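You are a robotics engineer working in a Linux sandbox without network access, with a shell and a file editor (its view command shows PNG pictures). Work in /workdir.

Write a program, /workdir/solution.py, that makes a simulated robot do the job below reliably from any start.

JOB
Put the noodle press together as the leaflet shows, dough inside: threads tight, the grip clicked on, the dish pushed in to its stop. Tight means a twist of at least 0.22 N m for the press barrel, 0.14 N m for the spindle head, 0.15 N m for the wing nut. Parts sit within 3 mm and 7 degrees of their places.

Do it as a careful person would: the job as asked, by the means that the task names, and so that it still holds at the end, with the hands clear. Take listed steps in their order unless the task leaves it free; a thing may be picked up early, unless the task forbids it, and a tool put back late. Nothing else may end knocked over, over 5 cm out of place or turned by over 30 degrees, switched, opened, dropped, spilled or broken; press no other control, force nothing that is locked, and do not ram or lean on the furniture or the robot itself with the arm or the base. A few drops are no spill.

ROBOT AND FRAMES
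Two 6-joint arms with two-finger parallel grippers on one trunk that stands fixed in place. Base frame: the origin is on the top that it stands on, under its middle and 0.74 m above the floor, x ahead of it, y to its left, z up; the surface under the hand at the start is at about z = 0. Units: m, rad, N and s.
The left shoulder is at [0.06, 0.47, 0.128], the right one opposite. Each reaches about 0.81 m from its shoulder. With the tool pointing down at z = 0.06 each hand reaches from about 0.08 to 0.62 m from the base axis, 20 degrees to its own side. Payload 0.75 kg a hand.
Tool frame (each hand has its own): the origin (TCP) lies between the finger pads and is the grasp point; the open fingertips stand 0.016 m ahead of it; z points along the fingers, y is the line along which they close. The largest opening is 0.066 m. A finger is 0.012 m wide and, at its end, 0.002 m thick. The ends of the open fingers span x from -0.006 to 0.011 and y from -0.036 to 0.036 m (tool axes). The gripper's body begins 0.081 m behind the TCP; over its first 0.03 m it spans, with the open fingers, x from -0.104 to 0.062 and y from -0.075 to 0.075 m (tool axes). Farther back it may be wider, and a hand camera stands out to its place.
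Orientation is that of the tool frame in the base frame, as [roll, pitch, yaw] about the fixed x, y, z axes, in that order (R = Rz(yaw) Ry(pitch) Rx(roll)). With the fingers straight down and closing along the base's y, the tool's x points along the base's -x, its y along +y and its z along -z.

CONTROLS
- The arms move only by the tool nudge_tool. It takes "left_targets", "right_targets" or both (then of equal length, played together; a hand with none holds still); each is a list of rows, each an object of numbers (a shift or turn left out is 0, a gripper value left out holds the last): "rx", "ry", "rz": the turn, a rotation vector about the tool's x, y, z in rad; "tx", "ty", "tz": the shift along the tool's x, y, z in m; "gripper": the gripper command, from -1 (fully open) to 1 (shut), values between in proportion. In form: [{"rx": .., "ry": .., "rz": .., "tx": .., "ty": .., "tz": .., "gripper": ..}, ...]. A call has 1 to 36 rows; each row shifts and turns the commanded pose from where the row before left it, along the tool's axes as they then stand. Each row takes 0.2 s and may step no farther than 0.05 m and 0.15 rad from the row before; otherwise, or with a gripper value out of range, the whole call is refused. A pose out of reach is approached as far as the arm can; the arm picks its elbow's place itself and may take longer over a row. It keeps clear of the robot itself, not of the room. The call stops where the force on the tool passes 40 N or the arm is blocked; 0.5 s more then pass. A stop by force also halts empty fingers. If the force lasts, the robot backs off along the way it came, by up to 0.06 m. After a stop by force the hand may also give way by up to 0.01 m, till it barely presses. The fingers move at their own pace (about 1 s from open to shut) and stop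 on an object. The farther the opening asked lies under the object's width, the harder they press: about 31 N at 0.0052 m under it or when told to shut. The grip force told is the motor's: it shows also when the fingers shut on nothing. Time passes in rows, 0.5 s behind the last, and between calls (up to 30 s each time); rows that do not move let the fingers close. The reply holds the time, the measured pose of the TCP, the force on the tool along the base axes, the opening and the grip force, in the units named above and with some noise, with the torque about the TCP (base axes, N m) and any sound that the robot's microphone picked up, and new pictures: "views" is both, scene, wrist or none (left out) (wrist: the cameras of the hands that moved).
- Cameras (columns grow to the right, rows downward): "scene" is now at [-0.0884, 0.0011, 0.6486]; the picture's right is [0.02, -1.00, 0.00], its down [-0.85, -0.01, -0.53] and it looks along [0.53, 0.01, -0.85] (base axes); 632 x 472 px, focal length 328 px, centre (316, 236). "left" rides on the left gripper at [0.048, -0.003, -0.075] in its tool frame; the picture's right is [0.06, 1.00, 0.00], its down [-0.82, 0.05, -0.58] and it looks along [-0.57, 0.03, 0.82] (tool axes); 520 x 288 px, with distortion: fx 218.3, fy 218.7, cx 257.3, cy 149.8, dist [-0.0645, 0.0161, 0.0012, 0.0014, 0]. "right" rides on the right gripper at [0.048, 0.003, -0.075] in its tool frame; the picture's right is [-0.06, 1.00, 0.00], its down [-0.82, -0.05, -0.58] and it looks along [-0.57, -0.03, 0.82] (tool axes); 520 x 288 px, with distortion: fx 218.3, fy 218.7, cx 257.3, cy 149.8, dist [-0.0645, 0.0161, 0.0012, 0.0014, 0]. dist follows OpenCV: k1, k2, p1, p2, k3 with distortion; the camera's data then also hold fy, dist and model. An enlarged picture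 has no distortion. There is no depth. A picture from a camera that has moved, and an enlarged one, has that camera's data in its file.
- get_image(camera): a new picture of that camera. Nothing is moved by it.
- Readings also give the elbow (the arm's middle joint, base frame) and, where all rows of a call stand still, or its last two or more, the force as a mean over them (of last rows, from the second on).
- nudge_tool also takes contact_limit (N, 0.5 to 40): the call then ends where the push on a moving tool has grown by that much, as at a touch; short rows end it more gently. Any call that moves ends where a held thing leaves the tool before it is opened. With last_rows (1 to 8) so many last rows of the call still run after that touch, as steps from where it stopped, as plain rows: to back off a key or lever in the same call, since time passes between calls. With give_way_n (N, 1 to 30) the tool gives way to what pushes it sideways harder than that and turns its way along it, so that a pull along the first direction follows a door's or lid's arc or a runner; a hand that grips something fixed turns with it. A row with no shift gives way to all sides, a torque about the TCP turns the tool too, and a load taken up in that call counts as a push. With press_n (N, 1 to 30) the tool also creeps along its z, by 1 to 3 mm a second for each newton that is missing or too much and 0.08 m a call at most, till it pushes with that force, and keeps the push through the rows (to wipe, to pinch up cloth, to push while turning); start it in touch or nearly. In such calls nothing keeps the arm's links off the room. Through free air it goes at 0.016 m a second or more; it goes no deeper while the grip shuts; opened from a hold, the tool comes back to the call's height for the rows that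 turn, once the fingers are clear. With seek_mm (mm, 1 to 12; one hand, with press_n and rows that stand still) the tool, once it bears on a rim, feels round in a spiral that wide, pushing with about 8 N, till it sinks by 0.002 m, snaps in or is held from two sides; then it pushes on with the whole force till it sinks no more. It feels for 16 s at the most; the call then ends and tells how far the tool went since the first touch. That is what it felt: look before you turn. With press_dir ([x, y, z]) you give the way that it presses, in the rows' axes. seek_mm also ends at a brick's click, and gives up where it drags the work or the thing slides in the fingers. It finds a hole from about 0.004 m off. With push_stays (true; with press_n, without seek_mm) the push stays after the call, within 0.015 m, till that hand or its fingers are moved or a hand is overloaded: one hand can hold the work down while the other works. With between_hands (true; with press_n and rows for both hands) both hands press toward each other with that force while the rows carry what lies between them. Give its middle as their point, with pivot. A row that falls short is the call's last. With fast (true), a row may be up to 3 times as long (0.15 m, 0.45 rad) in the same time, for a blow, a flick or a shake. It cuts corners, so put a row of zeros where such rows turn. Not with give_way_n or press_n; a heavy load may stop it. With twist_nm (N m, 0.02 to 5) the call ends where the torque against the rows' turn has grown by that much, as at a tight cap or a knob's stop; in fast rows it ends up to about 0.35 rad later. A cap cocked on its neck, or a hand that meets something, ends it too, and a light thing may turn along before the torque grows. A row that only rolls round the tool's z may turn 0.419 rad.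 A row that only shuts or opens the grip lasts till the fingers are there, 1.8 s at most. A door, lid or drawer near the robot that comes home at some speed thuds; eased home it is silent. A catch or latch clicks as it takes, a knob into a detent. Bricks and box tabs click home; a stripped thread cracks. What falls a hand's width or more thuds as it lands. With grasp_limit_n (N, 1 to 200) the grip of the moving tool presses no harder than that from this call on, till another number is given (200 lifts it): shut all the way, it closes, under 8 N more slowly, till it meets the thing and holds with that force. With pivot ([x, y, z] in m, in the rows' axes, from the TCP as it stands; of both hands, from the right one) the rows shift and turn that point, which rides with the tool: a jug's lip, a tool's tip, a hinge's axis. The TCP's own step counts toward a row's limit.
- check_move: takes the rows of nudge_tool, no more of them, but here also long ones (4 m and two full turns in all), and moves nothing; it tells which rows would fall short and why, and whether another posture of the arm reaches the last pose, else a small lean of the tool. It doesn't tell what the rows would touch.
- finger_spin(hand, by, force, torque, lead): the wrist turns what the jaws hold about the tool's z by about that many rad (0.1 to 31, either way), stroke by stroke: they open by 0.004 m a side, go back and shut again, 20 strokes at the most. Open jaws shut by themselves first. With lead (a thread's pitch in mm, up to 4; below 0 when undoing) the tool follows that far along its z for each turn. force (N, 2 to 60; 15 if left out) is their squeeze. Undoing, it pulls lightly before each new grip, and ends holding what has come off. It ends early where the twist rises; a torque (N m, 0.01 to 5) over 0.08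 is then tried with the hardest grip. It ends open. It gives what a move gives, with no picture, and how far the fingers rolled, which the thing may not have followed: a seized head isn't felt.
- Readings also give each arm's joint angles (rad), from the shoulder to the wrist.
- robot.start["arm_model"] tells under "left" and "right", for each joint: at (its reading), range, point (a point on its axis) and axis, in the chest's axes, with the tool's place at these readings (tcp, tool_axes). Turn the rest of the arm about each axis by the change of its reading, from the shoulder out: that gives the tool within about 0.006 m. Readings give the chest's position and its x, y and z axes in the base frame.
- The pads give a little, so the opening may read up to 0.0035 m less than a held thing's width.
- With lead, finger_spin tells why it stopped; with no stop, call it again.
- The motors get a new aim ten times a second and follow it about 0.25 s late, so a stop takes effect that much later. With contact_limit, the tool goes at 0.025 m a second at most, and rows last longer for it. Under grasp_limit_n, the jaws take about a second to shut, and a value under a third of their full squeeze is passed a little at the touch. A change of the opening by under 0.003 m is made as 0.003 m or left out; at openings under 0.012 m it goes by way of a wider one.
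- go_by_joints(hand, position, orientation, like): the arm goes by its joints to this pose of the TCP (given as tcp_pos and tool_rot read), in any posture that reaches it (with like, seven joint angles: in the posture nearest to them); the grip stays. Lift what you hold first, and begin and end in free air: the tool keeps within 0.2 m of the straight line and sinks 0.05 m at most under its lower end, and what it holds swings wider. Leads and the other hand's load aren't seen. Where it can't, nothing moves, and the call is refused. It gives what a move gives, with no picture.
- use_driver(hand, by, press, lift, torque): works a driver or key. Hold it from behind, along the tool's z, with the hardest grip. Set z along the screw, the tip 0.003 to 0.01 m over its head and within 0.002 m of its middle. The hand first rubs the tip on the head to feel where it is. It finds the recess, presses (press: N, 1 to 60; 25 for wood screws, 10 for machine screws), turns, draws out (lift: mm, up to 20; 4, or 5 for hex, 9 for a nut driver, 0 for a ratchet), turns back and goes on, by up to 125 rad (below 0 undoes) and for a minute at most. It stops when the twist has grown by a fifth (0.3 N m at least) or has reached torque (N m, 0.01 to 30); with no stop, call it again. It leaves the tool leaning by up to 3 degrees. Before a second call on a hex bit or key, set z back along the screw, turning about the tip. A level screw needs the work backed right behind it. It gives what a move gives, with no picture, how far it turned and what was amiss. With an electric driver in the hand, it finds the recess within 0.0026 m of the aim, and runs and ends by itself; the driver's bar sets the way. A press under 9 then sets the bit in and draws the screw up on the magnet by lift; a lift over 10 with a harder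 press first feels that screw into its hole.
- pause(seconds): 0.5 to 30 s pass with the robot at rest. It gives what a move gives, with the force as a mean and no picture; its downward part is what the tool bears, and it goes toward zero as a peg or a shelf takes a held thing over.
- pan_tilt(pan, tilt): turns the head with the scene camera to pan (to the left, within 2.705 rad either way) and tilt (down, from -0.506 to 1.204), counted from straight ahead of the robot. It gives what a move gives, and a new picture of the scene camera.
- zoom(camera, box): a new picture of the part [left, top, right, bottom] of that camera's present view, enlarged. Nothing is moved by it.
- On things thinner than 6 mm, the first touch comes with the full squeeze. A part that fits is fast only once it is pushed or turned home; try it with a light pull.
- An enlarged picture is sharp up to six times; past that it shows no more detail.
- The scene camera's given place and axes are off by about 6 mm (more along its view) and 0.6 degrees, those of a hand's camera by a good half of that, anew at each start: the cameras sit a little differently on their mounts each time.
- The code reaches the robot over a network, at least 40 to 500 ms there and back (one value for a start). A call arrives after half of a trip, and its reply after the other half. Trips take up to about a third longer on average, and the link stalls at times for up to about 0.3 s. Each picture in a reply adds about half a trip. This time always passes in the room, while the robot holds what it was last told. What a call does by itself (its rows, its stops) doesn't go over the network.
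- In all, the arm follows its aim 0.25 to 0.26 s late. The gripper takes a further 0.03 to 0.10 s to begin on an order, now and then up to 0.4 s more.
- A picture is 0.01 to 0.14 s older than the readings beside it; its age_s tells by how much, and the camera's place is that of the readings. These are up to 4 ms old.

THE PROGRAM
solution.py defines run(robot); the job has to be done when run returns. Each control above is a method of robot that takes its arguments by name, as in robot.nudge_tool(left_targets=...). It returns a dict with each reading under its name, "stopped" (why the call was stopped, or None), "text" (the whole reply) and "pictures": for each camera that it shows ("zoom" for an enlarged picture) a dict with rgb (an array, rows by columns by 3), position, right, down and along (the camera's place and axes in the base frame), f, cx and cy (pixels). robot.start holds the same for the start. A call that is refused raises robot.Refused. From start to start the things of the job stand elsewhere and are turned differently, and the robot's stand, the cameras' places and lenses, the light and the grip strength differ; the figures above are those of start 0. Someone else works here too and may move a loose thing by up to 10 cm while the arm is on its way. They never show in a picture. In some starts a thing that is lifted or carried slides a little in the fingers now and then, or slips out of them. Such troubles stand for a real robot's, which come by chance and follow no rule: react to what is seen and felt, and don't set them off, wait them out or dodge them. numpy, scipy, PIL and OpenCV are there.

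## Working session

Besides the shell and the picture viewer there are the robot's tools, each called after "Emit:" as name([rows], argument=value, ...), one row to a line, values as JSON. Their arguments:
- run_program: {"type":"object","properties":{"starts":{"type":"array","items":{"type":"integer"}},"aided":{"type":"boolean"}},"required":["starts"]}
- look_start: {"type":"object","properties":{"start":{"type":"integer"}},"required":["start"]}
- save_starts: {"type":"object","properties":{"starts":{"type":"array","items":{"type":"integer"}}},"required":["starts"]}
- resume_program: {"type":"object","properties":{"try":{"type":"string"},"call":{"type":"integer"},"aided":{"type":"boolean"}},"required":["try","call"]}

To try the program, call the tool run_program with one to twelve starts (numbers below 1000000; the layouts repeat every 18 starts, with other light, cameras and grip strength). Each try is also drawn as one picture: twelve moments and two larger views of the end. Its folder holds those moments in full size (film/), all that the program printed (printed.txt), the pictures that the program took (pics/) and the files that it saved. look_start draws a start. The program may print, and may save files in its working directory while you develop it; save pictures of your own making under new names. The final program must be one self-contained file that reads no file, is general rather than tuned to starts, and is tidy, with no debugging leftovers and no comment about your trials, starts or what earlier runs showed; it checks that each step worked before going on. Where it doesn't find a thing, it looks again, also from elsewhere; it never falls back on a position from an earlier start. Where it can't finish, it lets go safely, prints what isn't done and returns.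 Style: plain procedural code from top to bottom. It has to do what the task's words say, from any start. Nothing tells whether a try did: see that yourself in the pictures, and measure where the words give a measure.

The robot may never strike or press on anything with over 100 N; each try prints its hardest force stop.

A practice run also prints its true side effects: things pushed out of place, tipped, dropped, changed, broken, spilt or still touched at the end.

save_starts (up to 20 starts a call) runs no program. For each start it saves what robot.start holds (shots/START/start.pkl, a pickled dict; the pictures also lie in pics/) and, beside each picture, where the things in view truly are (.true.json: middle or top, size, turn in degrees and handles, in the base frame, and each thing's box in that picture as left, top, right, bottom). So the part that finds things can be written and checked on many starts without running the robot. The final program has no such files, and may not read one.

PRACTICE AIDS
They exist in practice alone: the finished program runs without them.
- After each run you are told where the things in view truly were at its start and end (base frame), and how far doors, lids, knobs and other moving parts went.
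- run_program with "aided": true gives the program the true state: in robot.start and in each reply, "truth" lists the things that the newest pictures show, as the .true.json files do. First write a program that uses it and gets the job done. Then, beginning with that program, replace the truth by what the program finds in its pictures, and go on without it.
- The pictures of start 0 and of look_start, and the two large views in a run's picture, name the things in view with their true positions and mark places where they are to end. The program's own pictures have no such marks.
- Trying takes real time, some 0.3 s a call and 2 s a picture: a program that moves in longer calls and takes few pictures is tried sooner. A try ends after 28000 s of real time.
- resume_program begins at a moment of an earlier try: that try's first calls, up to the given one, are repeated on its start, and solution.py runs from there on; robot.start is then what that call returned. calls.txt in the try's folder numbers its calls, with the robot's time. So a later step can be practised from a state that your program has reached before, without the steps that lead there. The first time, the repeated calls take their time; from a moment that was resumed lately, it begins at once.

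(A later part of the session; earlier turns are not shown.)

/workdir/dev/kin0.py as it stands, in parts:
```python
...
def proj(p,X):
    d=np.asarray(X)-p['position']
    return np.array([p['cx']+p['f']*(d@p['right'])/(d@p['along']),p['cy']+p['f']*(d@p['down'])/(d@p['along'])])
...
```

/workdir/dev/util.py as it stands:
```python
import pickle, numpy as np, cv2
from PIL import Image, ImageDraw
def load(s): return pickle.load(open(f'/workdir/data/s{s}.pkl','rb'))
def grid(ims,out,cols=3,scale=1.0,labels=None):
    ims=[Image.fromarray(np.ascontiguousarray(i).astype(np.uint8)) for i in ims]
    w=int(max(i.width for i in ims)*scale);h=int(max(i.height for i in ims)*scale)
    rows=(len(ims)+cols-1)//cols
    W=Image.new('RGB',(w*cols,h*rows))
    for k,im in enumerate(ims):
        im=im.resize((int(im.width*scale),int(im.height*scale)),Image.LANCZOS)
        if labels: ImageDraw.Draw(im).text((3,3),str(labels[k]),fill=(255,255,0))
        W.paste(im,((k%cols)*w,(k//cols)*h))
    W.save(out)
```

View /tmp/a.png

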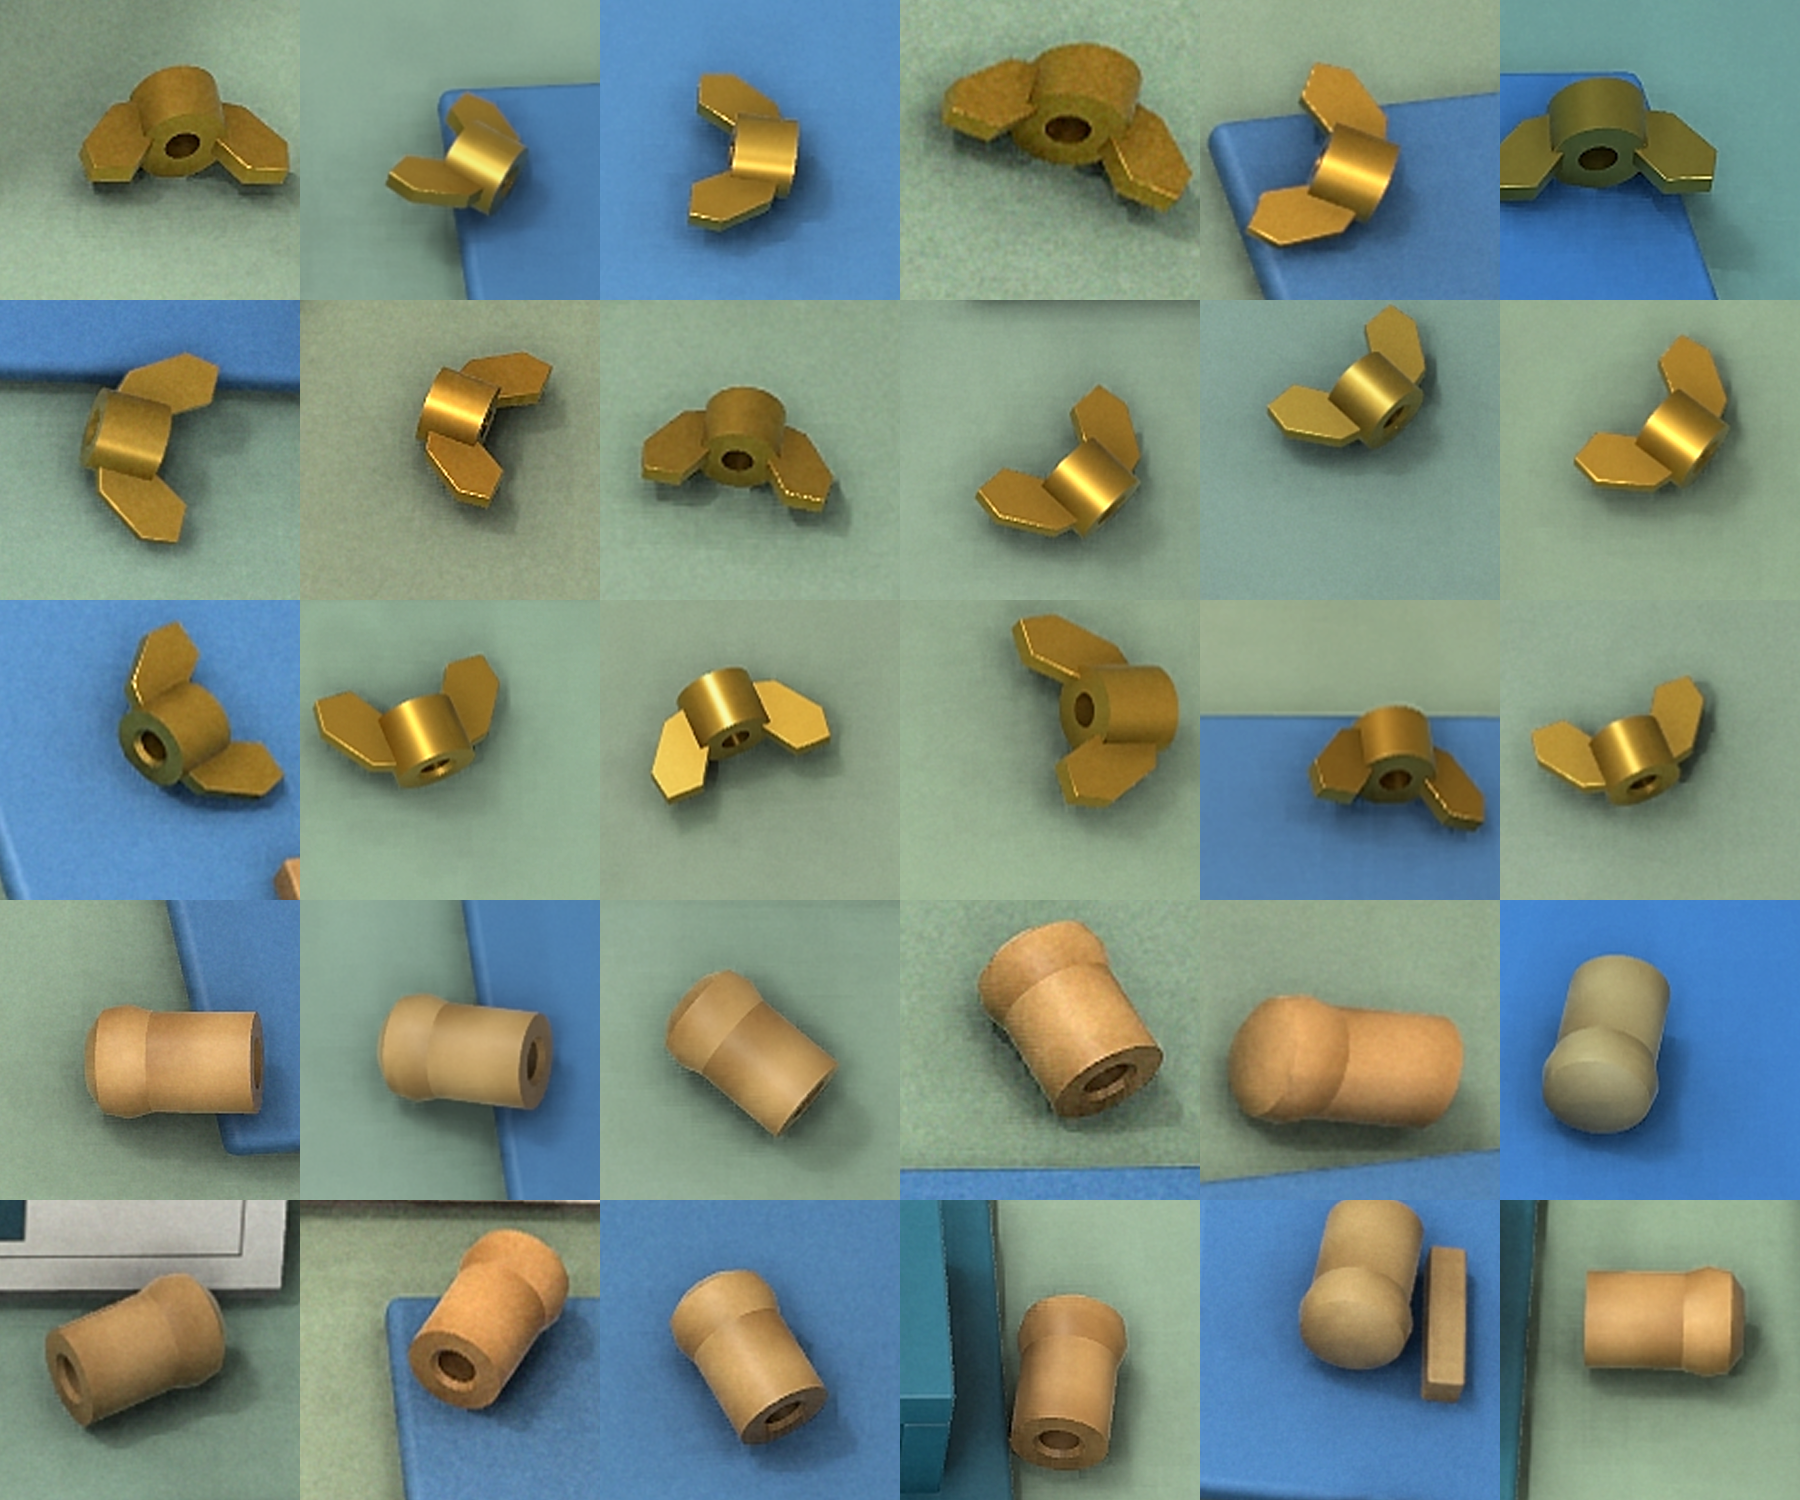

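View /tmp/b.png

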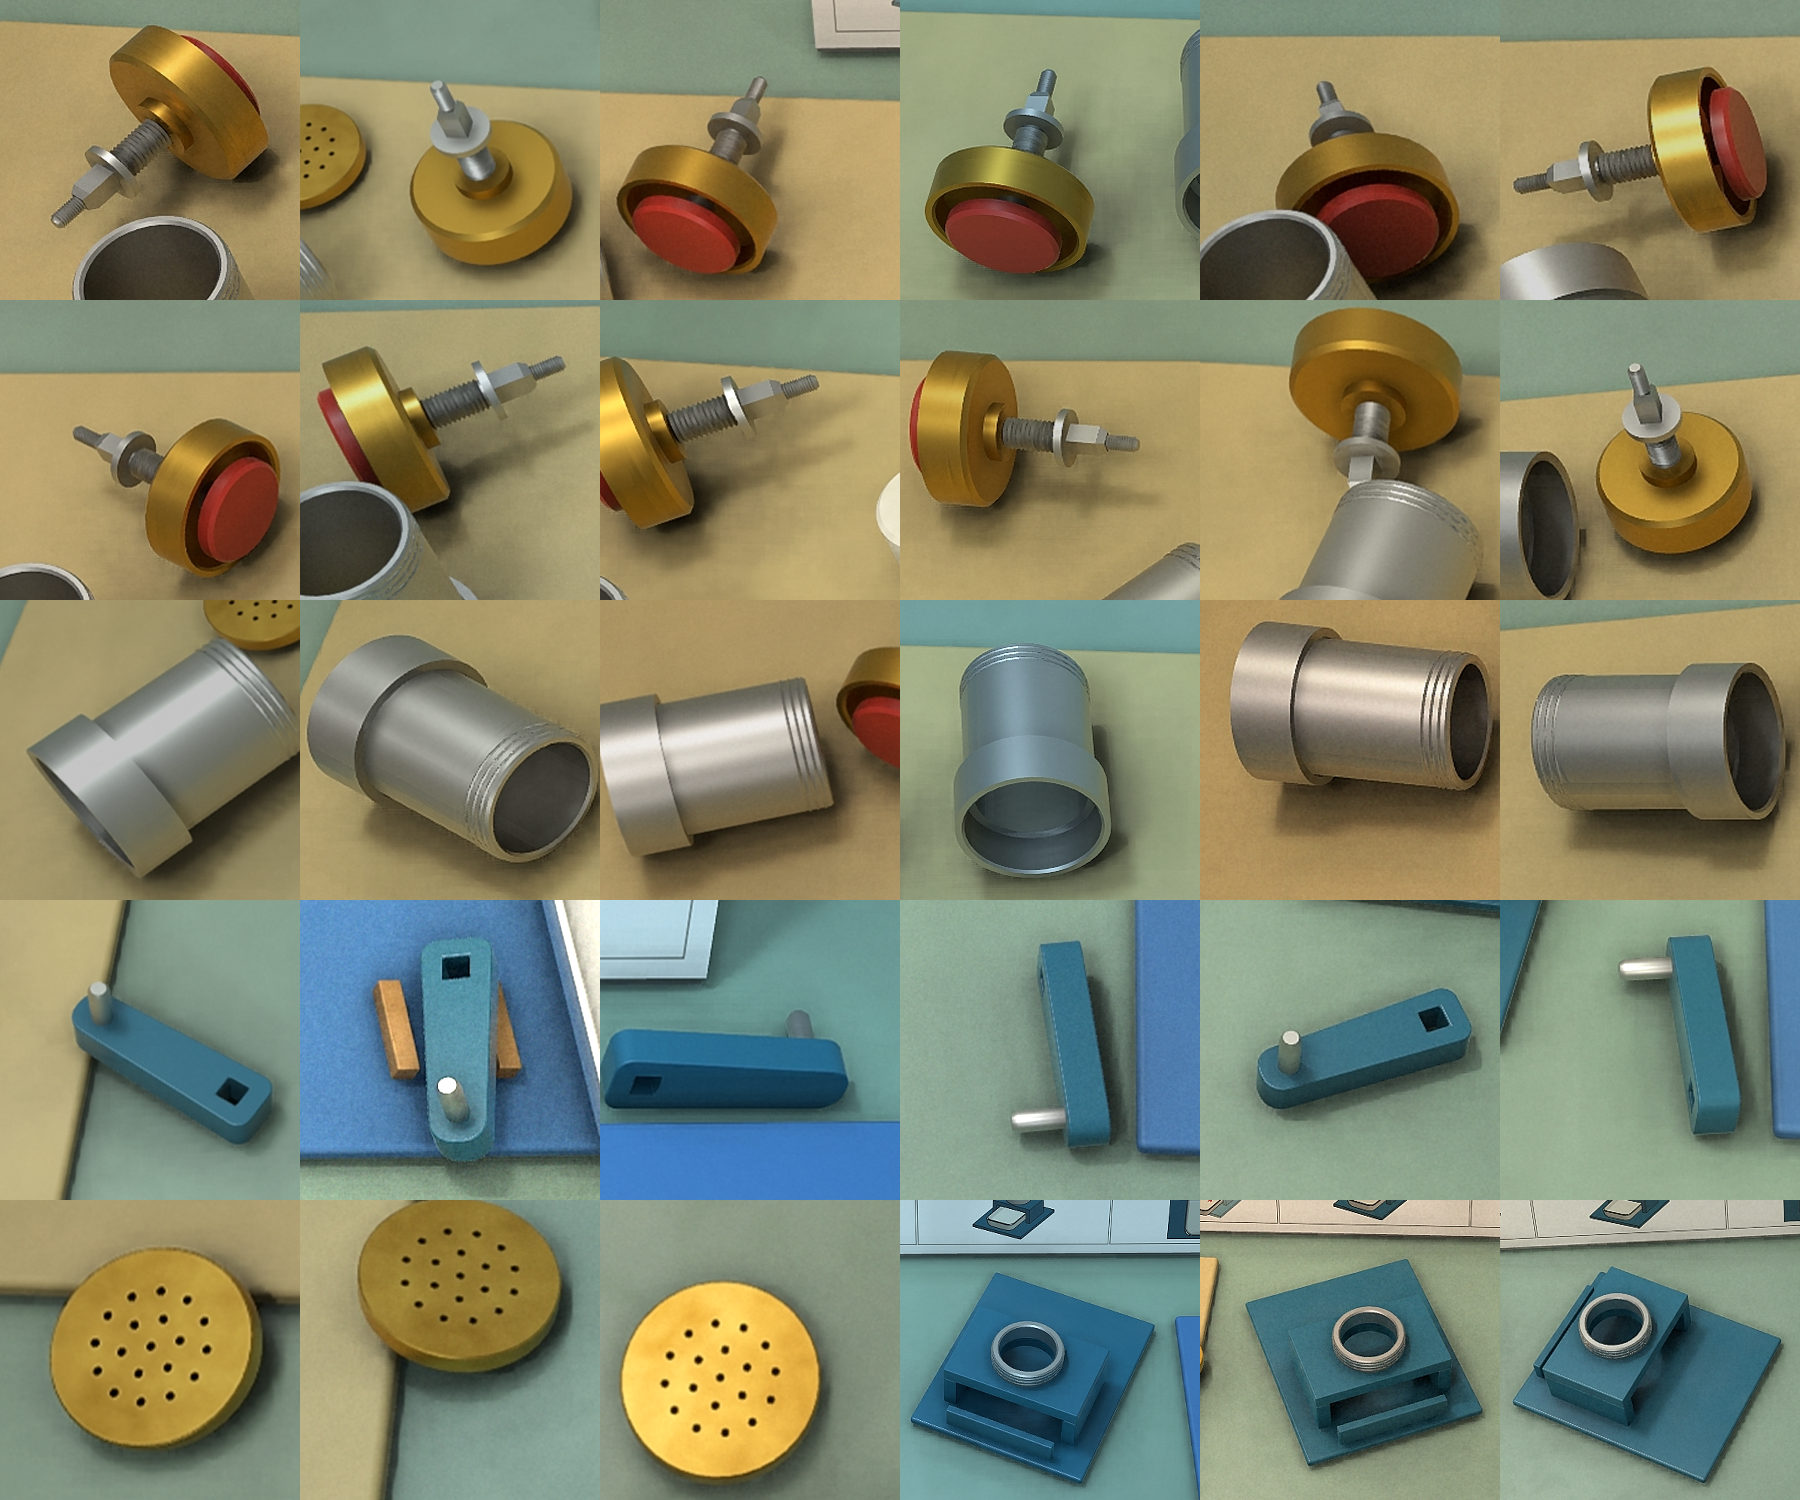

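```bash
mkdir -p /workdir/src; cd /workdir/src; cat > a_head.py <<'EOF'
"""Assembles the noodle press with two arms, guided by 3D models fitted to the pictures."""
import cv2
import numpy as np
from scipy.spatial import ConvexHull
from scipy.spatial.transform import Rotation

cv2.setNumThreads(1)
MM = 0.001
DEG = np.pi / 180
UP = np.array([0.0, 0.0, 1.0])


# ---------------------------------------------------------------- poses

def turn(vector):
    return cv2.Rodrigues(np.asarray(vector, float))[0]


def turn_of(matrix):
    return Rotation.from_matrix(matrix[:3, :3]).as_rotvec()


def pose(matrix=np.eye(3), place=(0, 0, 0)):
    out = np.eye(4)
    out[:3, :3], out[:3, 3] = matrix[:3, :3], place
    return out


def shift(x=0.0, y=0.0, z=0.0):
    return pose(place=(x, y, z))


def about_x(angle):
    return pose(turn([angle, 0, 0]))


def about_y(angle):
    return pose(turn([0, angle, 0]))


def about_z(angle):
    return pose(turn([0, 0, angle]))


def inverse(frame):
    return pose(frame[:3, :3].T, -frame[:3, :3].T @ frame[:3, 3])


def carry(frame, points):
    return np.asarray(points, float) @ frame[:3, :3].T + frame[:3, 3]


def unit(vector):
    return vector / (np.linalg.norm(vector, axis=-1, keepdims=True) + 1e-12)


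def angle_between(a, b):
    return float(np.arccos(np.clip(unit(a) @ unit(b), -1, 1)))


def aligning(a, b):
    """The smallest turn that takes direction a to direction b."""
    return pose(turn(unit(np.cross(a, b)) * angle_between(a, b)))


def yaw_of(frame):
    return float(np.arctan2(frame[1, 0], frame[0, 0]))


def wrap(angle, period=2 * np.pi):
    return (angle + period / 2) % period - period / 2


def gap(a, b):
    """Distance and angle between two poses."""
    return float(np.linalg.norm(a[:3, 3] - b[:3, 3])), float(np.linalg.norm(turn_of(inverse(a) @ b)))

EOF
cat > b_shape.py <<'EOF'

# ---------------------------------------------------------------- shapes, in mm

def circle(radius, z, x=0.0, y=0.0):
    angles = np.linspace(0, 2 * np.pi, 40 if radius > 14 else 20, endpoint=False)
    radius = radius * (1.002 if radius > 14 else 1.008)
    return np.c_[x + radius * np.cos(angles), y + radius * np.sin(angles), np.full(len(angles), z)]


def lathe(*profile, x=0.0):
    return np.vstack([circle(radius, z, x) for radius, z in profile])


def box(x0, x1, y0, y1, z0, z1):
    return np.array([(x, y, z) for x in (x0, x1) for y in (y0, y1) for z in (z0, z1)], float)


def rounded(corners, z):
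    """Outline round four corners (x, y, radius), counterclockwise from the +x +y one."""
    return np.array([(x + r * np.cos(a), y + r * np.sin(a), z) for k, (x, y, r) in enumerate(corners)
                     for a in (k + np.linspace(0, 1, 6)) * np.pi / 2])


def oblong(half_x, half_y, radius, z):
    x, y = half_x - radius, half_y - radius
    return rounded([(x, y, radius), (-x, y, radius), (-x, -y, radius), (x, -y, radius)], z)


def square(half, z):
    return np.array([(half, half, z), (-half, half, z), (-half, -half, z), (half, -half, z)])


def model(solids, marks=()):
    """Edges and convex hulls of (material, points) solids; marks are (outline, facing) on flat faces."""
    edges, hulls = [], []
    for index, (material, points) in enumerate(solids):
        points = points * MM
        hull = ConvexHull(points)
        normals = hull.equations[:, :3]
        for face, neighbours in enumerate(hull.neighbors):
            for corner, other in enumerate(neighbours):
                bend = normals[face] @ normals[other]
                if other > face and bend < 0.9999:
                    a, b = np.delete(hull.simplices[face], corner)
                    edges.append([*points[a], *points[b], *normals[face], *normals[other], bend < 0.6, index])
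        middle = (points.min(0) + points.max(0)) / 2
        hulls.append({"planes": np.unique(hull.equations.round(6), axis=0), "middle": middle, "points": points,
                      "radius": np.linalg.norm(points - middle, axis=1).max(), "material": material})
    for points, facing in marks:
        for a, b in zip(points * MM, np.roll(points, 1, 0) * MM):
            edges.append([*a, *b, 0, 0, facing, 0, 0, facing, True, -1])
    points = np.vstack([hull["points"] for hull in hulls])
    middle = (points.min(0) + points.max(0)) / 2
    return {"edges": np.array(edges), "hulls": hulls, "points": points, "middle": middle,
            "radius": np.linalg.norm(points - middle, axis=1).max()}

EOF
cat > d_fit.py <<'EOF'

# ---------------------------------------------------------------- fitting models to pictures

def make_view(picture):
    axes = np.c_[picture["right"], picture["down"], picture["along"]]
    frame = pose(Rotation.from_matrix(axes).as_matrix(), picture["position"])
    tones = cv2.GaussianBlur(np.sqrt(picture["rgb"].astype(np.float32) + 6), (0, 0), 0.8)
    tones = np.dstack([tones.mean(2), tones[..., 0] - tones[..., 1], tones[..., 2] - tones[..., 1]])
    return {"pose": frame, "f": picture["f"], "centre": np.array([picture["cx"], picture["cy"]]) - 0.5,
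            "rgb": picture["rgb"], "tones": tones, "size": np.array(tones.shape[1::-1])}


def project(view, points):
    local = carry(inverse(view["pose"]), points)
    return view["centre"] + view["f"] * local[..., :2] / np.maximum(local[..., 2:], 1e-3)


def on_plane(view, pixels, z):
    pixels = np.asarray(pixels, float)
    rays = np.concatenate([(pixels - view["centre"]) / view["f"], np.ones_like(pixels[..., :1])], -1)
    rays = rays @ view["pose"][:3, :3].T
    return view["pose"][:3, 3] + rays * (z - view["pose"][2, 3]) / np.minimum(rays[..., 2:], -1e-3)


def middle_of(body):
    return carry(body["pose"], body["model"]["middle"])


def hidden(eye, points, body, own=None):
    """Which points the body hides from the eye; own tells the hull that each point lies on."""
    back = inverse(body["pose"])
    eye, points = carry(back, eye), carry(back, points)
    rays = points - eye
    lengths = np.linalg.norm(rays, axis=1)
    out = np.zeros(len(points), bool)

    def passing(ball):
        reach = np.clip(rays @ (ball["middle"] - eye) / lengths ** 2, 0, 1)
        return np.linalg.norm(eye + rays * reach[:, None] - ball["middle"], axis=1) < ball["radius"]

    if not passing(body["model"]).any():
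        return out
    for index, hull in enumerate(body["model"]["hulls"]):
        near = np.flatnonzero(passing(hull) & ~out & (own != index))
        if len(near):
            normals, offsets = hull["planes"][:, :3], hull["planes"][:, 3] + body.get("skin", 0.15 * MM)
            rate = rays[near] @ normals.T
            cross = -(normals @ eye + offsets) / np.where(np.abs(rate) < 1e-12, 1e-12, rate)
            enter = np.where(rate < 0, cross, 0).max(1)
            leave = np.where(rate >= 0, cross, 1).min(1)
            out[near] = enter < np.minimum(leave, 1)
    return out


def outline(view, body, others=(), spacing=5.0):
    """Points on the body's visible edges, with their pixels and the edges' normals in the picture."""
    edges = body["model"]["edges"]
    eye = carry(inverse(body["pose"]), view["pose"][:3, 3])
    sight = eye - edges[:, :3]
    first, second = (sight * edges[:, 6:9]).sum(1) > 0, (sight * edges[:, 9:12]).sum(1) > 0
    edges = edges[(first != second) | (first & (edges[:, 12] > 0))]
    start, run = edges[:, :3], edges[:, 3:6] - edges[:, :3]
    sight = start + run / 2 - eye
    lengths = view["f"] * np.linalg.norm(np.cross(run, sight), axis=1) / (sight ** 2).sum(1)
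    ends = np.cumsum(lengths)
    along = np.arange(spacing / 2, ends[-1], spacing)
    index = np.searchsorted(ends, along)
    share = 1 - (ends[index] - along) / lengths[index]
    points = carry(body["pose"], start[index] + run[index] * share[:, None])
    pixels = project(view, points)
    keep = np.flatnonzero(((pixels > 3) & (pixels < view["size"] - 4)).all(1))
    keep = keep[~hidden(view["pose"][:3, 3], points[keep], body, edges[index[keep], 13])]
    for other in others:
        if other is not body and len(keep):
            keep = keep[~hidden(view["pose"][:3, 3], points[keep], other)]
    points, pixels, index = points[keep], pixels[keep], index[keep]
    tangents = unit(project(view, points + 1e-4 * unit(run[index]) @ body["pose"][:3, :3].T) - pixels)
    return points, pixels, tangents[:, ::-1] * [1, -1]


def edges_across(view, pixels, normals, reach):
    """The strongest few edges on each normal: their offsets in pixels and strengths from 0 to 1."""
    steps = np.arange(-reach - 4, reach + 5, dtype=np.float32)
    lines = pixels[:, None] + steps[None, :, None] * normals[:, None]
    tangents = (normals[:, ::-1] * [1, -1])[:, None]
    profile = sum(cv2.remap(view["tones"], (lines + side * tangents).astype(np.float32), None, cv2.INTER_LINEAR,
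                            borderMode=cv2.BORDER_REPLICATE) for side in (-2, 0, 2)) / 3
    slope = np.linalg.norm(profile[:, 2:] - profile[:, :-2], axis=2)
    left, mid, right = slope[:, 2:-4], slope[:, 3:-3], slope[:, 4:-2]
    sharp = mid - 0.7 * np.minimum(slope[:, :-6], slope[:, 6:])
    strength = np.where((mid >= left) & (mid > right), sharp ** 2 / (sharp ** 2 + 0.35 ** 2), 0)
    offsets = steps[4:-4] + (left - right) / np.minimum(2 * (left - 2 * mid + right), -1e-6)
    best = np.argsort(-strength, axis=1)[:, :4]
    return np.take_along_axis(offsets, best, 1), np.take_along_axis(strength, best, 1)


def freedom(members, frame, shifts, turns):
    """Bodies and views that may move as one, with the spread expected along and about the frame's axes."""
    spread = np.r_[np.broadcast_to(shifts, 3) * MM, np.broadcast_to(turns, 3) * DEG]
    return {"members": members, "frame": frame.copy(), "spread": np.maximum(spread, 1e-7), "moved": np.zeros(6)}


def fit(views, bodies, freedoms, others=(), reaches=(10, 5, 3), spacing=5.0):
    """Moves the freedoms till the bodies' edges lie on the pictures' edges; returns the covariance."""
    spread = np.concatenate([free["spread"] for free in freedoms])
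    system = np.eye(len(spread))
    for reach in reaches:
        rows, offsets, strengths = [], [], []
        for view in views:
            for body in bodies:
                signs = [any(m is body for m in free["members"]) - any(m is view for m in free["members"])
                         for free in freedoms]
                if not any(signs):
                    continue
                points, pixels, normals = outline(view, body, [*bodies, *others], spacing * body.get("sparse", 1))
                if len(points) < 3:
                    continue
                local = carry(inverse(view["pose"]), points)
                slopes = np.c_[normals, -(normals * local[:, :2]).sum(1) / local[:, 2]] * view["f"] / local[:, 2:]
                slopes = slopes @ view["pose"][:3, :3].T
                rows.append(np.hstack([sign * part @ free["frame"][:3, :3] for sign, free in zip(signs, freedoms)
                                       for part in (slopes, np.cross(points - free["frame"][:3, 3], slopes))]))
                found = edges_across(view, pixels, normals, reach)
                offsets.append(found[0])
                strengths.append(found[1])
        if not rows:
            break
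        rows, offsets, strengths = np.vstack(rows) * spread, np.vstack(offsets), np.vstack(strengths)
        moved = np.concatenate([free["moved"] for free in freedoms]) / spread
        step = np.zeros(len(spread))
        for width in np.geomspace(0.6 * reach, max(0.2 * reach, 0.7), 6):
            weights = strengths * np.exp(-0.5 * ((offsets - (rows @ step)[:, None]) / width) ** 2)
            total = weights.sum(1) + 1e-9
            trust = total / (total + 0.3) / (width ** 2 + 1.5)
            system = (rows.T * trust) @ rows + np.eye(len(spread))
            step = np.linalg.solve(system, rows.T @ (trust * (weights * offsets).sum(1) / total) - moved)
        for free, change in zip(freedoms, (step * spread).reshape(-1, 6)):
            motion = free["frame"] @ pose(turn(change[3:]), change[:3]) @ inverse(free["frame"])
            for member in free["members"]:
                member["pose"] = motion @ member["pose"]
            free["frame"], free["moved"] = motion @ free["frame"], free["moved"] + change
    return np.linalg.inv(system) * np.outer(spread, spread)


def agreement(view, body, others=(), spacing=4.0):
    """The share of the body's visible edges that the picture shows, and their length in pixels."""
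    _, pixels, normals = outline(view, body, others, spacing)
    if len(pixels) < 6:
        return 0.0, 0.0
    offsets, strengths = edges_across(view, pixels, normals, 3)
    return float((strengths * np.exp(-0.5 * (offsets / 1.2) ** 2)).max(1).mean()), len(pixels) * spacing

EOF
cat > ../dev/params.py <<'EOF'
import sys,json,os
sys.path.insert(0,'/workdir/dev')
for f in ('a_head','b_shape','d_fit'): exec(open(f'/workdir/src/{f}.py').read())
P0={
'stand':dict(xb=-56,xf=100,hy=66,t=5,bx0=-32,bx1=32,by=53,bz=44,bt=7,ly=44,r=24.5,ri=20,top=56,tr=23.5,sx0=-50,sx1=-44,sy=40,sz=17),
'die':dict(r=24.5,z0=4,top=10,rs=19,h1=7.5,h2=14.5),
'dough':dict(r=20.5,rt=18.5,c=2,top=38),
'barrel':dict(R=29,c=24,r=25,top=75,ri=22,Ri=25.5,rt=24.5),
'head':dict(rp=21,zp=6,z0=6,z1=22,z2=24,R=29,Rt=27,Ri=25.5,rb=9,zb=30,rs=5,zc0=50,zc1=53,rc=10,sq=4,zq=67,rt=3,top=82),
'crank':dict(x0=-12,w0=11.5,r0=6,x1=68,w1=9,r1=8,t=16,xp=57,rp=3.5,top=34,h=4.3),
'nut':dict(r=8.5,h=12,ri=3.2,rb=4,t=2,ax=7,az=3,bx=16,bz=7,cx=20,cz=16,dx=17,dz=21,ex=11,ez=20,fx=7,fz=12),
'grip':dict(r=10,z1=22,R=12,z2=27,r3=10.5,z3=32,r4=5,top=34,ri=5),
'dish':dict(hx=68,hy=37,r=12,top=20,bx=65,by=34,w=3,zm=6),
'beige':dict(hx=115,hy=140,t=8,r=3),
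'blue':dict(hx=115,hy=140,t=8,r=3,x0=-95,x1=-55,y0=20,y1=28,y2=57,y3=65,bt=16),
}
def shape(n,p):
    g=type('g',(),p)
    if n=='stand':
        return [('teal',box(g.xb,g.xf,-g.hy,g.hy,0,g.t)),('teal',box(g.bx0,g.bx1,-g.by,g.by,g.bz-g.bt,g.bz)),
                ('teal',box(g.bx0,g.bx1,g.ly,g.by,g.t,g.bz-g.bt)),('teal',box(g.bx0,g.bx1,-g.by,-g.ly,g.t,g.bz-g.bt)),
                ('teal',box(g.sx0,g.sx1,-g.sy,g.sy,g.t,g.sz)),('steel',lathe((g.r,g.bz),(g.r,g.top-1),(g.tr,g.top)))],[(circle(g.ri,g.top),1)]
    if n=='die':
        return [('brass',lathe((g.r,g.z0),(g.r,g.top))),('brass',lathe((g.rs,0),(g.rs,g.z0)))],[]
    if n=='dough':
        return [('white',lathe((g.rt,0),(g.r,g.c),(g.r,g.top-g.c),(g.rt,g.top)))],[]
    if n=='barrel':
        return [('steel',lathe((g.R,0),(g.R,g.c))),('steel',lathe((g.r,g.c),(g.r,g.top-1),(g.rt,g.top)))],[(circle(g.ri,g.top),1),(circle(g.Ri,0),-1)]
    if n=='head':
        return [('brass',lathe((g.R,g.z0),(g.R,g.z1),(g.Rt,g.z2))),('red',lathe((g.rp,0),(g.rp,g.zp))),('brass',lathe((g.rb,g.z2),(g.rb,g.zb))),
                ('steel',lathe((g.rs,g.zb),(g.rs,g.zc0))),('steel',lathe((g.rc,g.zc0),(g.rc,g.zc1))),('steel',lathe((g.sq*1.2,g.zc1),(g.sq*1.2,g.zq))),
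                ('steel',lathe((g.rt,g.zq),(g.rt,g.top)))],[(circle(g.Ri,g.z0),-1)]
    if n=='crank':
        c=[(g.x1-g.r1,g.w1-g.r1,g.r1),(g.x0+g.r0,g.w0-g.r0,g.r0),(g.x0+g.r0,-g.w0+g.r0,g.r0),(g.x1-g.r1,-g.w1+g.r1,g.r1)]
        return [('teal',np.vstack([rounded(c,0),rounded(c,g.t)])),('steel',lathe((g.rp,g.t),(g.rp,g.top-1.5),(g.rp-1,g.top),x=g.xp))],[(square(g.h,g.t),1),(square(g.h,0),-1)]
    if n=='nut':
        w=[(g.ax,g.az),(g.bx,g.bz),(g.cx,g.cz),(g.dx,g.dz),(g.ex,g.ez),(g.fx,g.fz)]
        return [('brass',lathe((g.r,0),(g.r,g.h)))]+[('brass',np.array([(s*x,y,z) for x,z in w for y in (-g.t,g.t)])) for s in (1,-1)],[(circle(g.ri,g.h),1),(circle(g.rb,0),-1)]
    if n=='grip':
        return [('wood',lathe((g.r,0),(g.r,g.z1))),('wood',lathe((g.r,g.z1),(g.R,g.z2),(g.r3,g.z3),(g.r4,g.top)))],[(circle(g.ri,0),-1)]
    if n=='dish':
        return [('white',np.vstack([oblong(g.bx,g.by,g.r-g.hx+g.bx,0),oblong(g.hx,g.hy,g.r,g.top)]))],[(oblong(g.hx-g.w,g.hy-g.w,g.r-g.w,g.top),1)]
    if n=='beige':
        return [('beige',np.vstack([oblong(g.hx,g.hy,g.r,0),oblong(g.hx,g.hy,g.r,g.t)]))],[]
    if n=='blue':
        return [('blue',np.vstack([oblong(g.hx,g.hy,g.r,0),oblong(g.hx,g.hy,g.r,g.t)])),('wood',box(g.x0,g.x1,g.y0,g.y1,g.t,g.bt)),('wood',box(g.x0,g.x1,g.y2,g.y3,g.t,g.bt))],[]
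NAMES={'stand':'noodle press stand','die':'noodle die','dough':'dough roll','crank':'crank','dish':'noodle dish','barrel':'press barrel','head':'spindle head','nut':'wing nut','grip':'crank grip','beige':'beige prep board','blue':'blue prep board'}
P={k:dict(v) for k,v in P0.items()}
if os.path.exists('/workdir/dev/P.json'):
    for k,v in json.load(open('/workdir/dev/P.json')).items(): P[k].update({a:b for a,b in v.items() if a in P[k]})
def draw(view,bodies,others=(),k=1.0,crop=None,gain=True):
    im=view['rgb'].astype(float)
    if gain: im=np.clip(im*150/np.percentile(im,75),0,255)
    o=np.zeros(2)
    if crop is not None:
        c=project(view,middle_of(crop)); h=view['f']*crop['model']['radius']/np.linalg.norm(middle_of(crop)-view['pose'][:3,3])*1.15
        k=200/h; o=c-h
        im=cv2.warpAffine(im,np.array([[k,0,-o[0]*k],[0,k,-o[1]*k]]),(400,400),flags=cv2.INTER_CUBIC)
    elif k!=1: im=cv2.warpAffine(im,np.array([[k,0,0],[0,k,0]]),tuple(int(x) for x in view['size']*k),flags=cv2.INTER_CUBIC)
    im=np.ascontiguousarray(np.clip(im,0,255).astype(np.uint8))
    for b in bodies:
        _,px,_=outline(view,b,[*bodies,*others],4/k)
        for u in (px-o)*k: cv2.circle(im,(int(u[0]*16),int(u[1]*16)),14,(255,0,255),-1,cv2.LINE_AA,4)
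    return im
EOF
cat > ../dev/init0.py <<'EOF'
from params import *
from util import *
def resp(view,sc):
    t=cv2.resize(view['tones'],None,fx=sc,fy=sc,interpolation=cv2.INTER_AREA)
    gx,gy=cv2.Sobel(t,-1,1,0)/4,cv2.Sobel(t,-1,0,1)/4
    a,b,c=(gx*gx).sum(2),(gx*gy).sum(2),(gy*gy).sum(2)
    m=a+c; out=[]
    for k in range(8):
        th=k*np.pi/8
        co=((a-c)*np.cos(2*th)+2*b*np.sin(2*th))/(m+1e-6)
        out.append(cv2.GaussianBlur(cv2.dilate((np.maximum(co,0)**2*m/(m+0.5**2)).astype(np.float32),np.ones((2,2))),(0,0),0.8))
    out=np.array(out); return out-0.5*out.mean(0)
def rests(n,t):
    if n in('die','dough') or (n in('barrel','head') and t['tilt']<30): return [np.eye(4)]
    Y=[about_z(a) for a in np.arange(0,360,10)*DEG]
    if n in('barrel','head','grip'): return [y@about_y(t['tilt']*DEG) for y in Y]
    if n=='nut': return [y@about_x(90*DEG)@about_z(r*DEG) for y in Y for r in(-25,0,25)]
    if n=='crank' and t['tilt']>60: return [y@about_x(s*90*DEG) for y in Y for s in(1,-1)]
    if n=='crank': return [about_z(t['yaw']*DEG)@about_x(s*DEG) for s in (-25,0,25)]
    return [about_z((t['yaw']-90)*DEG),about_z((t['yaw']+90)*DEG)]
out={}
for s in range(18):
    d=load(s)
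    for n,full in NAMES.items():
        t=d['truth'][full]
        pic=d['zoom'].get(full) or d['over'][0 if n=='beige' else 1]
        v=make_view(pic); m=model(*shape(n,P[n])); X=np.array(t['centre'])
        ppm=v['f']/np.linalg.norm(X-v['pose'][:3,3])
        sc=min(1,(1/1.0/MM)/ppm); R=np.pad(resp(v,sc),((0,0),(30,30),(30,30))); c=[]
        for T in rests(n,t):
            b={'model':m,'pose':pose(T,X-T[:3,:3]@m['middle'])}
            _,px,nr=outline(v,b,(),2/sc)
            k=np.round(np.arctan2(nr[:,1],nr[:,0])/np.pi*8).astype(int)%8
            q=np.round((px+0.5)*sc-0.5).astype(int)+30
            S=sum(R[kk,y-25:y+26,x-25:x+26] for kk,(x,y) in zip(k,q))/len(k)
            iy,ix=np.unravel_index(S.argmax(),S.shape)
            X2=on_plane(v,project(v,X)+np.array([ix-25,iy-25])/sc,X[2])
            b['pose'][:3,3]+=X2-X; c.append((S.max(),b))
        c.sort(key=lambda x:-x[0]); res=[]
        for sc_,b in c[:5]:
            fit([v],[b],[freedom([b],pose(place=middle_of(b)),(10,10,3),(8,8,15))],reaches=(10,8,5,3))
            res.append((agreement(v,b)[0],b))
        a,b=max(res,key=lambda x:x[0]); out[s,n]=(b['pose'],a)
    print(s,' '.join('%s %.2f'%(n,out[s,n][1]) for n in NAMES))
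pickle.dump(out,open('/workdir/data/poses.pkl','wb'))
EOF
cat > ../dev/showfit.py <<'EOF'
from params import *
from util import *
out=pickle.load(open('/workdir/data/poses.pkl','rb'))
ims=[];lab=[]
for a in sys.argv[1:]:
    n,ss=a.split(':')
    for s in map(int,ss.split(',')):
        d=load(s); v=make_view(d['zoom'].get(NAMES[n]) or d['over'][0 if n=='beige' else 1]); b={'model':model(*shape(n,P[n])),'pose':out[s,n][0]}
        ims.append(draw(v,[b],crop=b)); lab.append('%s %d %.2f'%(n,s,out[s,n][1]))
grid(ims,'/tmp/a.png',4,labels=lab)
EOF
cd ../dev; export OMP_NUM_THREADS=1; time python3 init0.py; python3 showfit.py stand:0,7 die:0 dough:0 barrel:2,5 head:14,8 crank:12,6 nut:11,8 grip:11,2 dish:0 blue:0
```

```text
0 stand 0.52 die 0.85 dough 0.83 crank 0.67 dish 0.64 barrel 0.62 head 0.55 nut 0.58 grip 0.55 beige 0.77 blue 0.63
1 stand 0.50 die 0.77 dough 0.75 crank 0.79 dish 0.58 barrel 0.72 head 0.54 nut 0.63 grip 0.59 beige 0.73 blue 0.55
2 stand 0.62 die 0.74 dough 0.81 crank 0.78 dish 0.65 barrel 0.59 head 0.60 nut 0.65 grip 0.69 beige 0.79 blue 0.73
3 stand 0.47 die 0.85 dough 0.79 crank 0.76 dish 0.65 barrel 0.65 head 0.57 nut 0.60 grip 0.70 beige 0.89 blue 0.67
4 stand 0.53 die 0.73 dough 0.79 crank 0.69 dish 0.64 barrel 0.63 head 0.62 nut 0.58 grip 0.57 beige 0.80 blue 0.60
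5 stand 0.51 die 0.83 dough 0.76 crank 0.70 dish 0.68 barrel 0.59 head 0.62 nut 0.64 grip 0.66 beige 0.80 blue 0.59
6 stand 0.60 die 0.70 dough 0.76 crank 0.57 dish 0.60 barrel 0.63 head 0.45 nut 0.50 grip 0.55 beige 0.82 blue 0.66
7 stand 0.52 die 0.88 dough 0.82 crank 0.79 dish 0.65 barrel 0.62 head 0.58 nut 0.61 grip 0.70 beige 0.88 blue 0.71
8 stand 0.60 die 0.87 dough 0.82 crank 0.74 dish 0.67 barrel 0.62 head 0.57 nut 0.66 grip 0.71 beige 0.88 blue 0.70
9 stand 0.58 die 0.76 dough 0.72 crank 0.79 dish 0.71 barrel 0.64 head 0.61 nut 0.57 grip 0.68 beige 0.82 blue 0.67
10 stand 0.48 die 0.88 dough 0.77 crank 0.81 dish 0.70 barrel 0.58 head 0.55 nut 0.55 grip 0.55 beige 0.71 blue 0.60
11 stand 0.50 die 0.84 dough 0.88 crank 0.70 dish 0.64 barrel 0.65 head 0.56 nut 0.56 grip 0.64 beige 0.75 blue 0.63
12 stand 0.51 die 0.85 dough 0.86 crank 0.85 dish 0.69 barrel 0.64 head 0.62 nut 0.65 grip 0.66 beige 0.91 blue 0.69
13 stand 0.51 die 0.86 dough 0.71 crank 0.70 dish 0.67 barrel 0.56 head 0.54 nut 0.47 grip 0.61 beige 0.71 blue 0.62
14 stand 0.58 die 0.81 dough 0.79 crank 0.81 dish 0.63 barrel 0.65 head 0.58 nut 0.59 grip 0.62 beige 0.86 blue 0.71
15 stand 0.54 die 0.81 dough 0.88 crank 0.66 dish 0.65 barrel 0.63 head 0.51 nut 0.56 grip 0.59 beige 0.68 blue 0.66
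16 stand 0.56 die 0.80 dough 0.84 crank 0.84 dish 0.66 barrel 0.64 head 0.58 nut 0.71 grip 0.78 beige 0.77 blue 0.64
17 stand 0.52 die 0.70 dough 0.76 crank 0.71 dish 0.72 barrel 0.59 head 0.54 nut 0.64 grip 0.69 beige 0.68 blue 0.53
real	0m28.171s
user	0m26.846s
sys	0m0.989s
```

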